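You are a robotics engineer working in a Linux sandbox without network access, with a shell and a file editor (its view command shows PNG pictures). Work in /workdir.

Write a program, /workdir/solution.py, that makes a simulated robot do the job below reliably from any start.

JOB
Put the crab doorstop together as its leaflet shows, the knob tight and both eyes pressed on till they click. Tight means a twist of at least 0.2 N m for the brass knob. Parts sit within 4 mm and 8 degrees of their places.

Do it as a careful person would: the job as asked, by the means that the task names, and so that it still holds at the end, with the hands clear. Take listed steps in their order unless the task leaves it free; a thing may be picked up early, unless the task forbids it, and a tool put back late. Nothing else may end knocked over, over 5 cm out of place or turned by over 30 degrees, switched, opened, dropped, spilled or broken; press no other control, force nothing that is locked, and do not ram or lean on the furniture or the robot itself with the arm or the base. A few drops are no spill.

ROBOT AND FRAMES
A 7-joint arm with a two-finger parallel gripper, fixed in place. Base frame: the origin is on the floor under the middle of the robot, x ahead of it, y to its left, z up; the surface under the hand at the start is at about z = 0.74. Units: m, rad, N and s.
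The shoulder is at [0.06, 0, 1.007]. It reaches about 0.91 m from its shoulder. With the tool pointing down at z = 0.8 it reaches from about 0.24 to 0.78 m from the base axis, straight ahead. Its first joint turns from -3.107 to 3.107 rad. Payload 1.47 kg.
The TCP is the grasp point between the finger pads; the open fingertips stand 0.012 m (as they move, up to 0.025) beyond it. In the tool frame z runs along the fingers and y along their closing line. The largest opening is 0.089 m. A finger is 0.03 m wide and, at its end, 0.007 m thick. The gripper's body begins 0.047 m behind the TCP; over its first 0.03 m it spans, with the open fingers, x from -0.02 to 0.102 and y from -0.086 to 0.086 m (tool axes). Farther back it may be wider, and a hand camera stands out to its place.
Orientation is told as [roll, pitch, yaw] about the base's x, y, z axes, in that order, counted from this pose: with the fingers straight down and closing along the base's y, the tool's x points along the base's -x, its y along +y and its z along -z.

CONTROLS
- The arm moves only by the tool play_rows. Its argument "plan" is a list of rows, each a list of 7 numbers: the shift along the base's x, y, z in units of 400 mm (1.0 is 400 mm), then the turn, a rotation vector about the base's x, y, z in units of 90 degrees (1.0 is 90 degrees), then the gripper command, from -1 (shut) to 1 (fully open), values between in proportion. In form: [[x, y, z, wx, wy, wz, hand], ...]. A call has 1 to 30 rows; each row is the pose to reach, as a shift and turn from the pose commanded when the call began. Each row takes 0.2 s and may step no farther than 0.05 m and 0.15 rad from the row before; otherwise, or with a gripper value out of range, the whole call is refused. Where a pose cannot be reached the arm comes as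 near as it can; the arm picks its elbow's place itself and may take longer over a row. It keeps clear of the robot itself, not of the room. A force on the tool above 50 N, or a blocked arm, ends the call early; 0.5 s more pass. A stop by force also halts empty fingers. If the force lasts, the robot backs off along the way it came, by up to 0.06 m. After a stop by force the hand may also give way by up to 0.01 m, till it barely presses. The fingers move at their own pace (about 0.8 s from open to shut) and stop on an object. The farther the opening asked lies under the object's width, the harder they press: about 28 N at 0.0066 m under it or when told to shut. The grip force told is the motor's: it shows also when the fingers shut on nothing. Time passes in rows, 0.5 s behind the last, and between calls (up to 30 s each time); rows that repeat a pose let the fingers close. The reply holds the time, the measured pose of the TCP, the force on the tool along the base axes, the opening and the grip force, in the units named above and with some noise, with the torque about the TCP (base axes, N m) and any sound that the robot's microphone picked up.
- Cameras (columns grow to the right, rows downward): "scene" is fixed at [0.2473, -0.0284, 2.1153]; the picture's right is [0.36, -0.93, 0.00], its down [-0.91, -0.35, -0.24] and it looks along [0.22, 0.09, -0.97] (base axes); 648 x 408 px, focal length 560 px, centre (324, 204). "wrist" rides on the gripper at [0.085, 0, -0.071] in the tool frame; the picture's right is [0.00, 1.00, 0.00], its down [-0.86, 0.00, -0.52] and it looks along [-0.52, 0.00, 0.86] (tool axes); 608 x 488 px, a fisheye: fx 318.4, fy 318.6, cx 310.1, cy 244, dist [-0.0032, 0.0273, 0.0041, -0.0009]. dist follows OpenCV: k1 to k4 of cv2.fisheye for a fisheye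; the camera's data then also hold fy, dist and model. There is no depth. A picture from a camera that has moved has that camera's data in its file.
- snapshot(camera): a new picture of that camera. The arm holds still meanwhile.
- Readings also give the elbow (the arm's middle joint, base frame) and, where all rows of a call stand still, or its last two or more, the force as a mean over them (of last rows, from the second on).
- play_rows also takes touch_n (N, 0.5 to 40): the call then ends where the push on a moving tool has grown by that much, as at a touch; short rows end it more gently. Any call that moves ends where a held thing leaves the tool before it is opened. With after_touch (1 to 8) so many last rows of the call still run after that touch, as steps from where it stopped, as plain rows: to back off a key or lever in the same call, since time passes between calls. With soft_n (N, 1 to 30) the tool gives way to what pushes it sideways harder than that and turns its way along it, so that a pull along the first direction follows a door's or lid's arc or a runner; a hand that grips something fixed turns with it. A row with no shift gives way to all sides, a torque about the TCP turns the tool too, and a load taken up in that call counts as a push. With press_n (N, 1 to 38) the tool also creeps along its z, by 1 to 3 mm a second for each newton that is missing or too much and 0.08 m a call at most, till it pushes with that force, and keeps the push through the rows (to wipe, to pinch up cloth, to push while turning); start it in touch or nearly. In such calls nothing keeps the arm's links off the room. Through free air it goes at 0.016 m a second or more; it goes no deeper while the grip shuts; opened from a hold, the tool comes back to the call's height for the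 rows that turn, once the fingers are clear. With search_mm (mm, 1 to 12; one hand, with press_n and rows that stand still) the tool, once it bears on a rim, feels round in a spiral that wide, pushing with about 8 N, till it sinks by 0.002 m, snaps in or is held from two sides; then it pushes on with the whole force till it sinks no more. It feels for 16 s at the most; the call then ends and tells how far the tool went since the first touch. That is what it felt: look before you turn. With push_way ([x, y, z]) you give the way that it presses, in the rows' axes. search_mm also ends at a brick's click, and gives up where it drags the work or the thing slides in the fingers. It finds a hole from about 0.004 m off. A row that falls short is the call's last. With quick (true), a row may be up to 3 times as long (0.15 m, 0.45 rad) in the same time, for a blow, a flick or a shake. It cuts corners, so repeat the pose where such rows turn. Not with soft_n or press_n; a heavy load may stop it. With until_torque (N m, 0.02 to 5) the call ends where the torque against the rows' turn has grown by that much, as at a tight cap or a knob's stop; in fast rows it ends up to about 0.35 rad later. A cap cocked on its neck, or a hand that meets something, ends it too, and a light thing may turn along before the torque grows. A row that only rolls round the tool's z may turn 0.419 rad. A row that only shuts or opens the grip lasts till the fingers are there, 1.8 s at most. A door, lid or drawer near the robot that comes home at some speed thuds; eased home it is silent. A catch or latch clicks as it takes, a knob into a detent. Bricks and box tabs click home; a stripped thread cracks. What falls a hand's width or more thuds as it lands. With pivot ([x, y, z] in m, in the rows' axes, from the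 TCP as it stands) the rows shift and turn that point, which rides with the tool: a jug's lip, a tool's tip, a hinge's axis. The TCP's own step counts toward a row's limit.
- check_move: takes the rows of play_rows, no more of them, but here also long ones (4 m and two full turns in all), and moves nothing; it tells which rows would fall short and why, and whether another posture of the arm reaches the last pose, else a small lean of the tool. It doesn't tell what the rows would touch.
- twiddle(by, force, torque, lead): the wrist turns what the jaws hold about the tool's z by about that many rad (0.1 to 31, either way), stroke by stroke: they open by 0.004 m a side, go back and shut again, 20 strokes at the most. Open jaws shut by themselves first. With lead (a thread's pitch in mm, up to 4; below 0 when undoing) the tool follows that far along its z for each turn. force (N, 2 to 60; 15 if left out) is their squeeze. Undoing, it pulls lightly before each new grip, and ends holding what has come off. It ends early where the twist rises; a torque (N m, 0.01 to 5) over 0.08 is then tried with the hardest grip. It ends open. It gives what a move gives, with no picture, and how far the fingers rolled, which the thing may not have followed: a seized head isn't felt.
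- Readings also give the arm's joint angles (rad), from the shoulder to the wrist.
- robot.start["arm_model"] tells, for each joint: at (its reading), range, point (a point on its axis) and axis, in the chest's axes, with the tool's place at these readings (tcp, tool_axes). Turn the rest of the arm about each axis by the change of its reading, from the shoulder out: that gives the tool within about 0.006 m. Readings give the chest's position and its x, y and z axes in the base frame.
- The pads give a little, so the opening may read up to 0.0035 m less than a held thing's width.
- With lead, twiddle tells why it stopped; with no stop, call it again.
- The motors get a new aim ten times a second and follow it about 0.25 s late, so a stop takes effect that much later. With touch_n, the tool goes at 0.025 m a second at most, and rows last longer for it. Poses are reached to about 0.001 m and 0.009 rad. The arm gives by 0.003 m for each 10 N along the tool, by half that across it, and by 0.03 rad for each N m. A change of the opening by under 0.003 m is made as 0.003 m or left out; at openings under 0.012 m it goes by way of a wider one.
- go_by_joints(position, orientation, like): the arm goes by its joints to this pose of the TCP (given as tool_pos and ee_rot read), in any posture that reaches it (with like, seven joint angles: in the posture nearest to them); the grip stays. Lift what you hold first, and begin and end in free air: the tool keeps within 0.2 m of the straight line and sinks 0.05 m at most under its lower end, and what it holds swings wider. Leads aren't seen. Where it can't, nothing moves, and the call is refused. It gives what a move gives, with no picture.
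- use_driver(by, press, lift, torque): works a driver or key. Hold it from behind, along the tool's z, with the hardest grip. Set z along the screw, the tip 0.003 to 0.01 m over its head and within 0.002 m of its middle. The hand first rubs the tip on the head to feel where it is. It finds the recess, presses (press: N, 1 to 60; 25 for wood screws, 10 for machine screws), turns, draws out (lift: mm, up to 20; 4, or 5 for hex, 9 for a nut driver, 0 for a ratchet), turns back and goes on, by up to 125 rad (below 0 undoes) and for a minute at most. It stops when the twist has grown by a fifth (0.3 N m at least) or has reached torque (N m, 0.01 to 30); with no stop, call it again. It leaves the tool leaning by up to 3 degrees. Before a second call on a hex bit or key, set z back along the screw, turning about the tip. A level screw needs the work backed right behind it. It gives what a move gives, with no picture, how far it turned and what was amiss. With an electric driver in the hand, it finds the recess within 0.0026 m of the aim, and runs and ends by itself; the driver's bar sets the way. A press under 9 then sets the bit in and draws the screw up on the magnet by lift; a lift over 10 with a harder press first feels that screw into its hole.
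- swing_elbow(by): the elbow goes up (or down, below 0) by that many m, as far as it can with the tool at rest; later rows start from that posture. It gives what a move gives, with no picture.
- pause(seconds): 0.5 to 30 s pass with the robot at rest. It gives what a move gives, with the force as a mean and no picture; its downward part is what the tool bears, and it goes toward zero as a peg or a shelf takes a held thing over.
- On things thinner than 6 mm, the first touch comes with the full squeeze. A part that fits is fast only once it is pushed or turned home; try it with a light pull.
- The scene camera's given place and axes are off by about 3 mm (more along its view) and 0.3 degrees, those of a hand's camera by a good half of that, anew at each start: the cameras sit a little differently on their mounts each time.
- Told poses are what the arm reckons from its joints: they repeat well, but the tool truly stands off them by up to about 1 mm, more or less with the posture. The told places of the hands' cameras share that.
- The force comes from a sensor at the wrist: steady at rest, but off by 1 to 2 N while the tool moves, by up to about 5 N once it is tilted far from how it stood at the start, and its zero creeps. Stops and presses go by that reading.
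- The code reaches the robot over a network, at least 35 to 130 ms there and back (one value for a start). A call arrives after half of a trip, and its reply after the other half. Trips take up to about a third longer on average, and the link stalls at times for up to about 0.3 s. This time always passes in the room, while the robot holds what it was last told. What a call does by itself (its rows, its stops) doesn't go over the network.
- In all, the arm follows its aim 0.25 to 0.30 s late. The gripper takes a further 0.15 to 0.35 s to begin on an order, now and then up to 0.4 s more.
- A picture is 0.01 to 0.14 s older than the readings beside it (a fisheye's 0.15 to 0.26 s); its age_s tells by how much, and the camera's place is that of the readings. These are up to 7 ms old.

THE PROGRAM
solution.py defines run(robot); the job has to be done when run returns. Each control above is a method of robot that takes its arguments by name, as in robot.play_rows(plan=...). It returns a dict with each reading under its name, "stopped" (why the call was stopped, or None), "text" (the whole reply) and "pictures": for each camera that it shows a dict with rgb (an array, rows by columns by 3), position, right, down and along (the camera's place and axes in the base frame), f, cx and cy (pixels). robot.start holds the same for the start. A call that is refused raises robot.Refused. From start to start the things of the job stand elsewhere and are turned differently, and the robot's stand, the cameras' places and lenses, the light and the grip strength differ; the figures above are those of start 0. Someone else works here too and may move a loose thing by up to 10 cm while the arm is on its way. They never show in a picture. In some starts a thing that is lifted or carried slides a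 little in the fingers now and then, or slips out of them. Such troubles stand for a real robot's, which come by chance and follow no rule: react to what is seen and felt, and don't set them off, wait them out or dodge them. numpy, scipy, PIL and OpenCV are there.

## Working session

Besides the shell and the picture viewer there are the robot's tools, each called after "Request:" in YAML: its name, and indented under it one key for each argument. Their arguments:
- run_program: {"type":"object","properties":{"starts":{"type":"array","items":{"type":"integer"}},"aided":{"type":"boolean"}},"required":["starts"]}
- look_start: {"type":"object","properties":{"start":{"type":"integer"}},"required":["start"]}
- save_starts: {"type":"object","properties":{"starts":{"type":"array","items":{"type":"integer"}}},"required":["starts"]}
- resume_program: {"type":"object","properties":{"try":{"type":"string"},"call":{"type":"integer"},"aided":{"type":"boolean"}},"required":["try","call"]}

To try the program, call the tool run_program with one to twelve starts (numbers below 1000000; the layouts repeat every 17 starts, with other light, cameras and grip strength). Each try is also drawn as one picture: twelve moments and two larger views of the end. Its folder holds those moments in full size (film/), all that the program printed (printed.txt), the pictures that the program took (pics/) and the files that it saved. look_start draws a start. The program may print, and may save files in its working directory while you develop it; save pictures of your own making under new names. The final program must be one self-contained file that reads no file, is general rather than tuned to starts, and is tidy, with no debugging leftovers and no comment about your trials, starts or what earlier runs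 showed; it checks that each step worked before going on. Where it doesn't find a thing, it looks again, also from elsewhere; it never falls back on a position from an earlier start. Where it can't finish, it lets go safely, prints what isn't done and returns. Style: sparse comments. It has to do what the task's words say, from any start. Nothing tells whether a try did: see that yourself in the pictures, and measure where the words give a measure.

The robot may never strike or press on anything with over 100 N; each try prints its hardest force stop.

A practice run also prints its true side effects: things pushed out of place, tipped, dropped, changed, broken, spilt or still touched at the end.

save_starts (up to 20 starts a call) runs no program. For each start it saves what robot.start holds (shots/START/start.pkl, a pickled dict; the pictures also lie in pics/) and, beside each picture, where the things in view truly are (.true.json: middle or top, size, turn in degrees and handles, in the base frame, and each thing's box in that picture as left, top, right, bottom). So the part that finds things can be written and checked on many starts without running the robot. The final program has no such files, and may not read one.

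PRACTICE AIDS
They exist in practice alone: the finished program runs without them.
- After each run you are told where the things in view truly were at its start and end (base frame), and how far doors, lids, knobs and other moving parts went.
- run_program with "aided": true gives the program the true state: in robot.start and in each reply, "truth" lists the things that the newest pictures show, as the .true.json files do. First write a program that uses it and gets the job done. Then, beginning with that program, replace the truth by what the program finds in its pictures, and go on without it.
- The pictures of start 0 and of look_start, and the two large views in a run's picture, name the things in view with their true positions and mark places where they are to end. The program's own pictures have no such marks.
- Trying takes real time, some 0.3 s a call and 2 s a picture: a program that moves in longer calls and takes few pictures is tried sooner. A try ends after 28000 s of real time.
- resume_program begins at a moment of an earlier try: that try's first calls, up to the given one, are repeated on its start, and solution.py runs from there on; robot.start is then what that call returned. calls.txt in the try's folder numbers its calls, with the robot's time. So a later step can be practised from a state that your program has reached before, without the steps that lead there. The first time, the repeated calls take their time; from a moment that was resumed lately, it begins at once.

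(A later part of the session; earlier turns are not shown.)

```bash
cd /workdir; grep -B4 -m1 "TROUBLE the crab" runs/020_start10/trace.txt | cut -c1-170; grep -B5 -A2 -m1 -E "force on the tool|50 N|blocked" runs/020_start9/trace.txt | cut -c1-200; sed -n '/^\[261 /,/^\[290 /p' runs/020_start14/trace.txt | grep -vE "found|shut" | cut -c1-150
```

```text
[312   534]  lower [-33.0,40.0,16.0,0.0,0.0,120.0] 
[316   542]   v54 track_held paddle[749.2,72.1,43.5,0.1,-0.6,30.4] d [-0.    0.09  0.78  0.   -0.32  0.04] shows [0.82 0.76] 33
[316   542]   v54 track_crab belly[709.5,38.5,0.1,-0.0,-0.0,-89.7] d [ 0.02 -0.01  0.08  0.   -0.    0.06] shows [0.81 0.26] 122
[316   542]   v54 track_crab belly[709.5,38.5,0.1,-0.0,-0.0,-89.7] d [ 0.02 -0.01  0.08  0.   -0.    0.06] shows [0.81 0.25] 122
[316   542]   TROUBLE the crab is not where it was
[ 57    98]  shift leg[598.2,146.1,21.9,-0.0,0.0,-150.5] grip(w12,awk0,[34.0,0.0,24.5,0.0,180.0,0.0]) [586.7,57.4,1.5,-13.8,-3.6,-149.9]
[ 57    98]   set_down [586.7,57.4,1.5,-13.8,-3.6,-149.9]
[ 60   103]    v12 track_held leg[587.3,55.9,34.6,-13.8,-3.8,-150.1] d [-1.47  0.12  0.3  -0.   -0.02  0.03] shows [0.32 0.47] 28
[ 60   103]    v12 track_held leg[584.4,54.4,22.5,-22.7,-6.3,-149.1] d [-0.56 -0.09  9.02 -0.09 -6.8   0.02] shows [0.36 0.56] 28
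[ 60   103]    v12 track_held leg[576.2,50.5,4.5,-55.2,-14.7,-141.4] d [  4.49  -0.59  16.53   0.07 -32.11  -0.23] shows [0.47 0.65] 15
[ 64   108]    play_rows {'touch_n': 3} z 43.6 F [-0.6  0.2  1. ] Tz 0.02 gap 0.0118 stopped in row 4: the force on the tool passed its limit at 50 N (the readings are from after the stop)
[ 66   112] pick leg[586.7,57.4,1.5,-13.8,-3.6,-149.9] grip(w12,awk0,[34.0,0.0,24.5,0.0,180.0,0.0])
[ 68   118]  go_by_joints {} z 259.8 F [-0.1 -0.2  0.3] Tz 0.01 gap 0.0211 [-0.002, -0.286, 0.005, 2.241, -0.002, 1.187, 0.005]
[261   488]   seek leg [ 703.21 -115.84   15.  ] v 47 leg[722.6,-75.1,1.5,-10.9,-6.4,-118.9] [10.5   0.    0.66  0.77]
[261   488] shift leg[722.6,-75.1,1.5,-10.9,-6.4,-118.9] grip(w12,awk31,[90.2,0.0,10.4,-0.0,-168.0,-0.0]) [733.3,-153.2,1.5,-10.9,-6.4,-118.9]
[261   488]  pick leg[722.6,-75.1,1.5,-10.9,-6.4,-118.9] grip(w12,awk31,[90.2,0.0,10.4,-0.0,-168.0,-0.0])
[264   498]   v50 grasp leg[722.5,-73.9,1.5,-10.9,-6.4,-118.4] d [-0.97 -0.72  0.01 -0.01  0.    0.51] shows [0.92 0.89] 13
[268   504]   play_rows {'touch_n': 6} z 27.9 F [ 0.   0.4 -0.2] Tz -0.02 gap 0.0199 
[270   507]   play_rows {'touch_n': 10} z 39.0 F [-0.3 -1.3 -1.5] Tz -0.05 gap 0.0119 
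[270   507]  set_down [733.3,-153.2,1.5,-10.9,-6.4,-118.9]
[273   511]   v51 track_held leg[733.3,-152.3,26.3,-11.2,-5.4,-119.1] d [ 1.02 -0.26 -0.06  0.42 -0.16  0.06] shows [0.95 0.9 ] 43
[277   517]   play_rows {'touch_n': 3} z 27.9 F [0.5 0.2 2.1] Tz 0.0 gap 0.0119 
[279   520] pick leg[733.3,-153.2,1.5,-10.9,-6.4,-118.9] grip(w12,awk0,[34.0,0.0,24.5,0.0,180.0,0.0])
[282   524]  v52 grasp leg[732.9,-153.4,1.5,-10.9,-6.4,-118.9] d [ 0.33 -0.2  -0.03  0.    0.01  0.02] shows [0.95 0.85] 20
[286   530]  play_rows {'touch_n': 6} z 32.1 F [0.1 0.6 0. ] Tz 0.0 gap 0.0199 
[288   534]  play_rows {'touch_n': 10} z 44.8 F [ 0.   0.6 -0.6] Tz -0.01 gap 0.0119 
[288   534] mount leg [57.0,25.0,16.0,0.0,0.0,28.0]
[288   534]  lower [57.0,25.0,16.0,0.0,0.0,28.0] 
[289   536]   INJECT drop leg[740.6,-59.0,99.0,-3.8,-0.8,-81.3]
[290   538]   play_rows {} z 125.6 F [ 0.2  0.6 -0.2] Tz -0.01 gap 0.0252 heard: thud
```

```bash
cd /workdir; wc -l src/*.py; cat src/e_job.py
```

```text
  310 src/a_geo.py
  488 src/b_see.py
  175 src/c_arm.py
   96 src/d_grip.py
  646 src/e_job.py
 1715 total


# ---------------------------------------------------------------- the job

STEPS = LIMB_SEATS + [('shell', SHELL_SEAT), ('knob', KNOB_SEAT)] + [('eye', seat) for seat in EYE_SEATS]
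ORDER = ['leg', 'paddle', 'pincer', 'shell', 'knob', 'eye']
NAMES = {'leg': 'walking leg', 'paddle': 'swimming paddle', 'pincer': 'pincer', 'shell': 'carapace',
         'knob': 'brass knob', 'eye': 'eye', 'belly': 'belly'}
# How far above its seat a part first meets its peg, stud or pin, and how high it may come to rest on it.
ENTRY = {'leg': 13, 'paddle': 13, 'pincer': 13, 'shell': 40, 'knob': 15, 'eye': 8}
LANDING = {'leg': 3, 'paddle': 3, 'pincer': 3, 'shell': 2.5, 'knob': 10, 'eye': 4.5}
KNOB_TORQUE = 0.3

# How widely a pose is sought: x, y, z and the three turns.
ON_TABLE = [(2.5, 2.5, 0.3, 0.1, 0.1, 2), (5, 5, 4, 3, 6, 5)]
IN_HAND = [(1, 0.5, 0.5, 0.2, 0.2, 0.4), (3, 0.5, 5, 0.4, 8, 0.4), (8, 0.5, 8, 0.4, 20, 0.4)]
IN_PINCH = [(2, 1.5, 1.5, 2, 2, 3), (5, 2, 5, 6, 15, 8)]
ON_SEAT = [(1, 1, 1, 1.5, 1.5, 2), (4, 4, 5, 5, 5, 5)]
CRAB = [(1.5, 1.5, 0.4, 0.01, 0.01, 1), (6, 6, 0.4, 0.01, 0.01, 5)]


def lookout(x, y, z=335.0):
    """The tool pose that puts the camera here, looking straight down."""
    return pose(x, y, z, rz=-90) @ pose(rx=180) @ inv(CAMERA_MOUNT)


LOOKOUTS = [lookout(586, y) for y in (-200, 40, 280)]
MORE_LOOKOUTS = [lookout(*place) for place in ((680, 240, 290), (690, 0, 300), (680, -230, 290),
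                                               (480, -120, 300), (480, 130, 300), (560, 380, 300))]


class Bench:
    """What is known of the things on the table, and the looking that finds it out."""

    def __init__(self, robot):
        self.arm = Arm(robot)
        self.wood = self.ground = None
        self.mount_error = np.eye(4)
        self.belly = self.leaflet = None
        self.held = self.in_hand = self.hold = None
        self.parts, self.boards, self.lost = [], [], []

    def things(self, *without):
        every = [self.belly, self.leaflet, *self.boards, *self.parts]
        return [t for t in every if t and t is not self.held and t not in without]

    def loose(self):
        return [part for part in self.parts if part.seat is None and part is not self.held]

    def fitted(self):
        return [part for part in self.parts if part.seat is not None]

    def missing(self, *kinds):
        return sum(kind in kinds for kind, _ in STEPS) - sum(part.kind in kinds for part in self.parts)

    def lose(self, part):
        if part in self.parts:
            self.parts.remove(part)
            self.lost.append(part)

    def moving(self, tool):
        """The hand and its load with the tool at this pose."""
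        if self.held:
            return hand(tool, self.hold.width) + [self.held.at(tool @ self.in_hand)]
        return hand(tool, self.arm.opening)

    def route(self, tool):
        """Up, across and down."""
        start = self.arm.aim
        for height in (125, 150, 180, 220, 260):
            top = [raised(end, max(0, height - end[2, 3])) for end in (start, tool)]
            across = between(*top)
            if all(clearance(self.moving(row), self.things(), 8) >= 8 for row in across):
                break
        up = between(start, top[0], 30) if top[0][2, 3] > start[2, 3] else []
        down = between(top[1], tool, 30) if top[1][2, 3] > tool[2, 3] else []
        return [drawn_in(row) for row in up + across + down]

    def unfold(self):
        if not self.arm.glide(self.route(HOME)):
            self.arm.play(between(self.arm.aim, aloft(self.arm.aim)))
        self.arm.swing(HOME)

    def travel(self, tool):
        """Goes to a pose, by way of other postures if the present one does not lead there."""
        def arrived():
            return self.arm.glide(self.route(tool))

        if (self.arm.contorted() and not self.held) or not arrived():
            self.unfold()
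            if not arrived():
                self.arm.swing(aloft(tool))
                if not arrived():
                    raise Trouble('a pose is out of reach')

    def look(self, tool=None):
        if tool is not None:
            self.travel(tool)
        self.arm.rest(0.8)
        picture = self.arm.robot.snapshot(camera='wrist')['pictures']['wrist']
        if self.wood is None:
            self.wood = np.median(log_colour(picture['rgb'])[60:290, 150:460, :2], (0, 1))
        view = View(picture, self.arm.gap, self.wood, self.mount_error)
        if self.held:
            view.load = [self.held.at(view.tool @ self.in_hand)]
        return view

    def look_round(self, place, height):
        """Three close pictures of a place, from different sides."""
        views = []
        for yaw in (70, 180, 290):
            tool = drawn_in(pose(*place[:2], height, rz=yaw + bearing(pose(*place))) @ pose(40) @ FINGERS_DOWN)
            while clearance(hand(tool, FULL_OPENING), self.things(), 10) < 10:
                tool = pose(-10) @ tool
            views.append(self.look(tool))
        return views

    def begin(self):
        """Finds the belly, calibrates the camera on it and finds the parts."""
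        views = []
        for tool in LOOKOUTS + MORE_LOOKOUTS:
            views.append(self.look(tool))
            if len(views) >= len(LOOKOUTS):
                self.leaflet = find_leaflet(views)
                bellies = [hit for view in views for hit in spot(view, 'belly', pose(), self.things())]
                if bellies:
                    break
        else:
            raise Trouble('the belly is nowhere to be seen')
        belly = max(bellies, key=lambda hit: hit[0])[1]
        close = self.look_round(belly.middle, 112)
        error, belly.pose = calibrate(views + close, belly)
        for view in views + close:
            view.frame = view.told @ error
        if any(view.shows(belly, [])[0] < 0.6 for view in close):
            raise Trouble('the belly has moved')
        self.mount_error, self.belly = error, belly
        self.find_parts(views)

    def survey(self):
        views = [self.look(tool) for tool in LOOKOUTS]
        self.leaflet = find_leaflet(views) or self.leaflet
        self.find_crab(views)
        for part in [part for part in self.loose() if not self.still_there(part, views)]:
            self.lose(part)
        self.find_parts(views)

    def still_there(self, part, views):
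        for view in sorted(views, key=lambda view: norm(view.eye - part.middle))[:2]:
            others = self.things(part) + view.load
            edges, colour = view.shows(locate(view, part, others, (1, 1, 0.01, 0.01, 0.01, 0.5)), others)
            if edges > 0.6 and colour > 0.5:
                return True
        return False

    def find_crab(self, views):
        anchor = self.anchor()
        try:
            self.track_crab(min(views, key=lambda view: norm(view.eye - self.belly.middle)))
        except Trouble:
            hits = [hit for view in views for hit in spot(view, anchor.kind, pose(z=anchor.pose[2, 3]), [])]
            if not hits:
                raise
            self.put_crab(max(hits, key=lambda hit: hit[0])[1].pose @ inv(anchor.pose))
        view = min(views, key=lambda view: norm(view.eye - self.belly.middle))
        for part in self.fitted():
            edges, colour = view.shows(part, self.things(part) + view.load)
            if 0 < edges < 0.5 and colour < 0.3:
                self.lose(part)

    def find_parts(self, views):
        """Looks for the parts that are not accounted for, from more places if need be."""
        as_laid_out = ORDER if self.ground is None else LIMBS if self.missing(*LIMBS) > 2 else ()
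        fresh, searched = views, []
        for tool in MORE_LOOKOUTS + [None]:
            for kind in as_laid_out:
                self.find_laid_out(kind, fresh)
            if self.ground and not self.held:
                for kind in ORDER:
                    self.find_strays(kind, fresh, searched)
            if not self.missing(*ORDER) or self.held or tool is None:
                break
            fresh = [self.look(tool)]
            views = views + fresh
        limbs = [part for part in self.loose()
                 if racked(part) and all(board.distance(part.pose[:3, 3]) > 4 for board in self.boards)]
        boards = find_boards(limbs, views, self.parts)
        self.boards = boards + [board for board in self.boards if clearance([board], boards) > 0]
        if self.ground is None or not self.missing(*ORDER):
            self.ground, self.lost = Ground(views, self.things(self.leaflet)), []

    def find_laid_out(self, kind, views):
        """Finds limbs on their boards, and other parts that stand on the table."""
        rest = pose(z=RAIL if kind in LIMBS else 0)
        hits = [(merit - norm(thing.middle - view.eye) / 2000, thing) for view in views if self.missing(kind)
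                for merit, thing in spot(view, kind, rest, self.things(*self.boards))]
        for _, thing in sorted(hits, key=lambda hit: -hit[0]):
            twin = any(norm(thing.middle - other.middle) < 10 for other in self.things())
            shadow = kind == 'eye' and clearance([thing], filter(racked, self.parts)) < 7
            if self.missing(kind) and not twin and not shadow and clearance([thing], self.things(*self.boards)) > -3:
                self.parts.append(thing)

    def find_strays(self, kind, views, searched):
        """Takes a close look at the likeliest patches of a missing part's colour."""
        last_seen = [part.middle for part in self.lost if part.kind == kind] or [self.belly.middle]
        leads = [(oddness + min(norm((place - at)[:2]) for at in last_seen) / 100
                  + 2 * (not self.ground.lookup(self.ground.known, place)), place)
                 for view in views if self.missing(kind) for place, oddness in patches(view, kind, self.things())]
        for doubt, place in sorted(leads, key=lambda lead: lead[0]):
            new = all(norm(place - at) > 35 for other, at in searched if other == kind)
            if self.missing(kind) and new and doubt < 5 and len(searched) < 6:
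                thing = seek(self.look_round(place, 135), kind, place, self.things())
                if thing:
                    self.parts.append(thing)
                else:
                    searched.append((kind, place))

    def anchor(self):
        """The part by which the crab is best seen."""
        return next((part for part in self.fitted() if part.kind == 'shell'), self.belly)

    def put_crab(self, change):
        for part in [self.belly, *self.fitted()]:
            part.pose = change @ part.pose

    def track_crab(self, view):
        anchor = self.anchor()
        level = anchor.at(raised(levelled(anchor.pose), 0 if anchor is self.belly else SHELL_SEAT[2, 3]))
        found = recognise(view, level, self.things(anchor) + view.load, CRAB)
        if not found:
            raise Trouble('the crab is not where it was')
        self.put_crab(found.pose @ inv(anchor.pose))

    def check_hold(self):
        if self.arm.gap < 3:
            raise Trouble(f'the {NAMES[self.held.kind]} has slipped from the fingers')

    def track_held(self, view):
        """Measures how the part sits in the fingers."""
        self.check_hold()
        spreads = IN_HAND if self.hold in grips(self.held.kind) else IN_PINCH
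        found = recognise(view, view.load[0], [], spreads, view.tool @ pose(z=10))
        if not found:
            raise Trouble(f'the {NAMES[self.held.kind]} cannot be made out in the fingers')
        self.held.pose, self.in_hand, view.load = found.pose, inv(view.tool) @ found.pose, [found]


class Job(Bench):
    def __init__(self, robot):
        super().__init__(robot)
        self.mishaps = []

    def open_steps(self):
        return [(kind, seat) for kind, seat in STEPS if not any(part.seat is seat for part in self.parts)]

    # ------------------------------------------------------------ handling

    def in_the_way(self, part, frame, grip):
        """What keeps the hand from getting at the part, at this pose, with this grip."""
        tool = frame @ grip.pose
        fingers, bodies = zip(hand(tool, grip.width), *(hand(backed(tool, back), grip.opening) for back in (0, 25, 55)))
        return (other for other in self.things(part) if clearance(fingers, [other], 0.5) < 0.5
                or clearance(bodies, [other], 5) < 5 or other.distance(wrist(tool)) < 70)

    def fits(self, part, frame, grip):
        tool = frame @ grip.pose
        return (grip.handy(frame) and in_reach(tool) and not any(same_pinch(tool, other) for other in self.mishaps)
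                and not any(self.in_the_way(part, frame, grip)))

    @contextlib.contextmanager
    def trying(self, tool):
        """Remembers a pose of the hand that led to trouble, so that others are tried first."""
        try:
            yield
        except Trouble:
            self.mishaps.append(tool)
            raise

    def grasp(self, part, grip):
        name = NAMES[part.kind]
        self.arm.opening = grip.opening
        clear = 55 if part.kind in LIMBS else 42
        view = self.look(backed(part.pose @ grip.pose, clear))
        found = recognise(view, part, self.things(part), ON_TABLE[:1 if part.kind in ROUND else 2])
        if not found:
            self.lose(part)
            raise Trouble(f'the {name} is not where it was')
        part.pose = found.pose
        tool = part.pose @ grip.pose
        self.arm.steer(backed(tool, clear - 6))
        met = self.arm.feel(tool, 6, 5) and apart(self.arm.tool, tool)[0] > 3
        if not met:
            self.arm.grip(0)
        if met or abs(self.arm.gap - grip.width - 0.5) > 3.5 + grip.width / 20:
            self.release(grip)
            self.lose(part)
            raise Trouble(f'the fingers did not get the {name}')

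    def pick(self, part, grip):
        with self.trying(part.pose @ grip.pose):
            self.grasp(part, grip)
            self.held, self.hold = part, grip
            self.in_hand = inv(self.arm.tool) @ part.pose
            self.in_hand[1, 3] = inv(grip.pose)[1, 3]
            if part is not self.belly:
                self.lift(12)

    def lift(self, height):
        """Lifts the held part, or lets it go if it is caught."""
        start = self.arm.aim
        if not self.arm.lift(height, 5 if self.held.kind in ROUND else 10):
            self.check_hold()
            self.arm.feel(start, 8)
            name = NAMES[self.held.kind]
            self.let_go()
            raise Trouble(f'the {name} is caught')

    def release(self, grip):
        self.arm.grip(grip.opening)
        self.arm.move(drawn_in(backed(self.arm.aim, 40)), 15)

    def let_go(self):
        self.held.pose = self.arm.tool @ self.in_hand
        self.held = None
        self.release(self.hold)

    def set_down(self, frame):
        """Lays the held part on the table."""
        view = self.look(raised(frame @ inv(self.in_hand), 25))
< truncated lines 337-341 >
...eel(raised(frame @ inv(self.in_hand), -2), 3, 2)
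        self.check_hold()
        part = self.held
        self.let_go()
        part.pose = frame

    # ------------------------------------------------------------ making room

    def footprint(self, frame):
        """Per open limb seat, with the belly at this pose: the limb there and the hand that brings it."""
        return [(kind, [Thing(kind, frame @ seat), *hand(frame @ seat @ grips(kind)[0].pose, 23)])
                for kind, seat in self.open_steps() if kind in LIMBS]

    def room(self, frame, thing):
        """The gap between a thing and what is still to be built on the belly at this pose."""
        stage = ORDER.index(thing.kind) if racked(thing) else len(ORDER)
        built = [t for kind, group in self.footprint(frame) if ORDER.index(kind) <= stage for t in group]
        return clearance(built + [self.belly.at(frame)], [thing], 10)

    def within_reach(self, frame):
        """Whether the arm reaches every open limb seat with the belly at this pose."""
        return all(any(in_reach(pose(4) @ frame @ seat @ grip.pose)
                       and clearance(hand(frame @ seat @ grip.pose, grip.opening), [self.belly.at(frame)]) > 0.5
                       for grip in grips(kind)) for kind, seat in self.open_steps() if kind in LIMBS)

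    def best_belly_place(self):
        movable = [part for part in self.loose() if not racked(part)]
        fixed = self.things(self.belly, *self.fitted(), *movable)
        margin = 0.5 if self.fitted() else 3
        if all(self.room(self.belly.pose, t) > margin for t in fixed) and self.within_reach(self.belly.pose):
            return self.belly.pose
        best = math.inf, None
        for shift in sorted(itertools.product(range(-60, 61, 5), repeat=2), key=norm):
            frame = pose(*shift) @ self.belly.pose
            cost = any(shift) * 0.7 + norm(shift) / 40
            if cost < best[0]:
                cost += sum(2 * max(0, 5 - self.room(frame, t)) for t in fixed)
            if cost < best[0]:
                cost += sum(self.room(frame, t) < 5 for t in movable) + 50 * (not self.within_reach(frame))
                cost += 5 * max(0, 3 - clearance([t.at(pose(*shift) @ t.pose) for t in self.fitted()], fixed, 3))
                best = min(best, (cost, frame), key=lambda option: option[0])
        return best[1]

    def free_places(self, part, rest, obstacles):
        """Poses on bare table, the nearest and roomiest first."""
        gaps = self.ground.gaps(self.things(part) + obstacles)
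        spots = Ground.SPOTS[::4, ::4].reshape(-1, 3)
        spots = spots[(spots[:, 0] > 380) & (abs(spots[:, 1]) < 400)]
        options = []
        for turn in range(-180, 180, 30):
            laid = part.at(pose(rz=heading(part.pose) + turn) @ rest)
            shifts = spots - laid.middle * (1, 1, 0)
            gap = self.ground.lookup(gaps, shifts[:, None] + laid.cloud).min(1)
            costs = norm((spots - part.middle)[:, :2], axis=1) + abs(turn) / 3 - 4 * np.minimum(gap, 35)
            options += [(cost, shift, laid.pose) for cost, shift in zip(costs[gap > 12], shifts[gap > 12])]
        return (pose(*shift) @ frame for _, shift, frame in sorted(options, key=lambda option: option[0]))

    def plan_shift(self, part, belly, keep_clear=()):
        """A grip and a free place for a part: upright if it can be, else on its side, else anyhow."""
        upright = RESTS[part.kind][0]
        obstacles = [*keep_clear, self.belly.at(belly)] + [Thing(kind, belly @ seat) for kind, seat in LIMB_SEATS]
        goals = [(upright, self.seat_grips(part) or grips(part.kind))]
        if tilt(part.pose) > 30:
            goals += [(rest, first(2, turning_grips(part.kind, rest, upright))) for rest in RESTS[part.kind][1:3]]
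        goals.append((inv(levelled(part.pose)) @ raised(part.pose, -part.bottom), None))
        for rest, onward in goals:
            ways = ([self.hold] if part is self.held else
                    (grip for grip in turning_grips(part.kind, part.pose, rest) if self.fits(part, part.pose, grip)))
            for grip in first(3, (grip for grip in ways if grip.handy(rest))):
                places = (frame for frame in self.free_places(part, rest, obstacles) if in_reach(pose(4) @ frame @ grip.pose)
                          and (onward is None or any(in_reach(frame @ then.pose) for then in onward)))
                for frame in itertools.islice(places, 200):
                    roughly = nudged(frame, part.shape.middle, np.outer((1, -1), (7, 5, 0, 0, 0, 3)))
                    if (self.fits(part, frame, grip) and self.room(belly, part.at(frame)) >= 10 and (
                            onward is None or any(all(self.fits(part, at, then) for at in roughly) for then in onward))):
                        return part, grip, frame
        return None

    def plan_clearing(self, part, belly):
        """A plan to shift a loose part that keeps the hand from this one."""
        ways = [grip for rest in RESTS[part.kind] for grip in first(80, turning_grips(part.kind, part.pose, rest))]
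        blocked = [(list(self.in_the_way(part, part.pose, grip)), grip) for grip in ways if in_reach(part.pose @ grip.pose)]
        tried = []
        for others, grip in sorted(blocked, key=lambda option: len(option[0])):
            if set(others) <= set(self.loose()):
                for other in set(others) - set(tried):
                    tried.append(other)
                    plan = self.plan_shift(other, belly, hand(part.pose @ grip.pose, grip.opening))
                    if plan:
                        return plan
        return None

    def shift(self, part, grip, frame):
        if part is not self.held:
            self.pick(part, grip)
        with self.trying(frame @ grip.pose):
            self.set_down(frame)

    def relocate(self, part, belly):
        plan = self.plan_shift(part, belly) or (part is not self.held and self.plan_clearing(part, belly))
        if not plan:
            self.mishaps = []
            raise Trouble(f'there is no way to move the {NAMES[part.kind]}')
        self.shift(*plan)

    def slide_belly(self, frame):
        ways = [grip for grip in grips('belly') if all(self.fits(self.belly, at, grip) for at in (self.belly.pose, frame))]
        if not ways:
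            self.mishaps = []
            raise Trouble('the hand cannot get at the belly')
        start = self.belly.pose
        self.pick(self.belly, ways[0])
        shift = (frame - self.belly.pose)[:2, 3]
        self.arm.move(pose(*shift * (1 + 3.5 / norm(shift))) @ self.arm.aim, 4)
        self.let_go()
        self.belly.pose = start
        self.put_crab(frame @ inv(start))
        self.track_crab(self.look())

    def make_room(self):
        """Does one thing that clears the way for the limbs; tells whether any was needed."""
        if self.anchor() is not self.belly:
            return False
        frame = self.best_belly_place()
        for part in self.loose():
            if not racked(part) and self.room(frame, part) < 5:
                self.relocate(part, frame)
                return True
        if apart(frame, self.belly.pose)[0] > 1:
            self.slide_belly(frame)
            return True
        return False

    # ------------------------------------------------------------ assembling

    def goal(self, kind, seat, grip):
        """Where a part has to go; a round one turned so that the camera is behind it."""
        frame = self.belly.pose @ seat
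        if kind == 'eye' and self.anchor() is not self.belly:
            frame = self.anchor().pose @ inv(SHELL_SEAT) @ seat
        if kind in ROUND:
            frame = frame @ pose(rz=-90 - heading(grip.pose @ FINGERS_DOWN))
        return frame

    def seat_grips(self, part, seats=None):
        """The grips with which the part can be put on one of its open seats."""
        seats = seats or [seat for kind, seat in self.open_steps() if kind == part.kind]
        return [grip for grip in grips(part.kind) if not (part.kind == 'knob' and grip.awkward)
                and any(self.fits(part, self.goal(part.kind, seat, grip), grip) for seat in seats)]

    def take(self, kind):
        """Picks up a part and tells its seat, or first lays one out so that it can be picked up."""
        parts = [part for part in self.loose() if part.kind == kind]
        if not parts:
            raise Trouble(f'no {NAMES[kind]} is to be seen')
        plans = []
        for part in parts:
            ways = [grip for grip in grips(kind) if tilt(part.pose) < 30 and self.fits(part, part.pose, grip)]
            options = [(seat, grip) for k, seat in self.open_steps() if k == kind and ways
                       for grip in first(1, (grip for grip in self.seat_grips(part, [seat]) if grip in ways))]
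            plans += [((racked(part), len(options), grip.awkward, norm(part.middle - (self.belly.pose @ seat)[:3, 3])),
                       part, seat, grip) for seat, grip in options]
            if not options and not racked(part) and (plan := self.plan_shift(part, self.belly.pose)):
                return self.shift(*plan)
        if not plans:
            return self.relocate(parts[0], self.belly.pose)
        _, part, seat, grip = min(plans, key=lambda plan: plan[0])
        self.pick(part, grip)
        return seat

    def lower(self, seat, aside):
        """Lowers the held part onto its seat; tells whether it went down far enough."""
        def height():
            self.check_hold()
            return (self.arm.tool @ self.in_hand)[2, 3] - goal[2, 3]

        kind = self.held.kind
        view = self.look(raised(self.goal(kind, seat, self.hold), ENTRY[kind] + 16) @ inv(self.in_hand))
        self.track_held(view)
        if kind != 'shell':
            self.track_crab(view)
        elif np.median([view.shows(limb, view.load)[1] for limb in self.fitted()]) < 0.3:
            raise Trouble('the crab is not where it was')
        goal = self.goal(kind, seat, self.hold)
        if kind in ROUND:
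            goal = goal @ pose(rz=heading(inv(goal) @ self.held.pose))
        tool = goal @ inv(self.in_hand) @ pose(*aside)
        self.arm.steer(raised(tool, ENTRY[kind] + 3))
        self.arm.sounds = ''
        self.arm.feel(raised(tool, -1.5), 5)
        if height() > LANDING[kind] and kind in ROUND:
            return self.arm.grope() and height() < ENTRY[kind] - 1
        if 1.5 < height() < ENTRY[kind] - 0.5 and kind not in ROUND:
            self.arm.press(5)
        return height() < LANDING[kind]

    def tighten(self):
        """Screws the knob down; tells whether it got tight on the carapace, and else undoes it."""
        rolled, tight = self.arm.twist(58, KNOB_TORQUE)
        if tight and rolled > 20:
            return True
        self.arm.twist(-rolled - 3, 1)
        self.arm.grip(0)
        return False

    def press_home(self, eye):
        """Presses the eye ever harder with the shut fingertips; tells whether it clicked."""
        def clicked():
            return 'snap' in self.arm.sounds.rpartition('pop')[2]

        top = moved(eye.pose, (0, 0, EYE_HEIGHT + fingertip(0)))
        tool = pose(*top, rz=heading(self.belly.pose) - 90) @ FINGERS_DOWN
        self.arm.grip(0)
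        self.arm.steer(raised(tool, 8))
        if self.arm.feel(raised(tool, -3), 5):
            for force in (14, 22, 30, 38):
                if not clicked():
                    self.arm.press(force)
            if not clicked():
                self.arm.feel(raised(self.arm.aim, -2), 5, 0.3)
        self.arm.move(raised(self.arm.aim, 25), 15)
        self.arm.grip(FULL_OPENING)
        return clicked()

    def confirm(self, part, seat):
        found = recognise(self.look(), part, self.things(part), ON_SEAT)
        if found:
            error = inv(self.belly.pose @ seat) @ found.pose
            turn = 0 if part.kind in ROUND else abs(heading(error))
            if norm(error[:3, 3]) < 3.5 and max(tilt(error), turn) < 6:
                part.pose, part.seat = found.pose, seat
                return
        self.lose(part)
        raise Trouble(f'the {NAMES[part.kind]} is not seated')

    def mount(self, kind, seat):
        part = self.held
        for aside in ((0, 0), (0.9, 0), (-0.9, 0), (0, 0)):
            if self.lower(seat, aside) and (kind != 'knob' or self.tighten()):
                break
            self.lift(16)
        else:
            raise Trouble(f'the {NAMES[kind]} does not go on')
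        self.let_go()
        if kind in ROUND:
            part.pose = self.goal(kind, seat, self.hold)
        if kind == 'eye' and not self.press_home(part):
            raise Trouble('the eye does not click')
        self.confirm(part, seat)

    def advance(self):
        """Fits the next part, after whatever has to be moved for it."""
        kind = self.open_steps()[0][0]
        for _ in range(12):
            seat = None if self.make_room() else self.take(kind)
            if seat is not None:
                return self.mount(kind, seat)
        raise Trouble(f'no way was found to get at the {NAMES[kind]}')

    def withdraw(self):
        """Gets the hand up and away; a part that has got away is struck off."""
        self.arm.rest(0.5)
        if self.held and (self.arm.gap < 3 or self.held is self.belly):
            self.held.pose = self.arm.tool @ self.in_hand
            self.lose(self.held)
            self.held = None
            self.arm.grip(self.hold.opening)
        if self.arm.aim[2, 3] < 150:
            self.arm.lift(150 - self.arm.aim[2, 3], 8)
        if not self.held:
            self.arm.grip(FULL_OPENING)

    def recover(self):
        self.withdraw()
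        if not self.belly:
            return self.begin()
        self.survey()
        if self.held:
            self.relocate(self.held, self.belly.pose)

    def assemble(self):
        self.arm.swing(HOME)
        troubles, fresh = [], False
        while len(troubles) < 14:
            try:
                if not fresh:
                    self.recover()
                if not self.open_steps():
                    return
                self.advance()
                troubles, self.mishaps, fresh = [], [], bool(self.open_steps())
            except (Trouble, self.arm.robot.Refused) as trouble:
                troubles.append(trouble)
                fresh = False
        raise troubles[-1]

    def leave(self):
        """Lays down what is held and clears the work."""
        self.withdraw()
        if self.held:
            self.relocate(self.held, self.belly.pose)
        self.travel(HOME)


def run(robot):
    job = Job(robot)
    try:
        job.assemble()
        print('The crab doorstop is together.')
    except (Trouble, robot.Refused) as trouble:
        print(f'Stopped: {trouble}. Not fitted:', ', '.join(NAMES[kind] for kind, _ in job.open_steps()))
        with contextlib.suppress(Trouble, robot.Refused):
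            job.leave()
```

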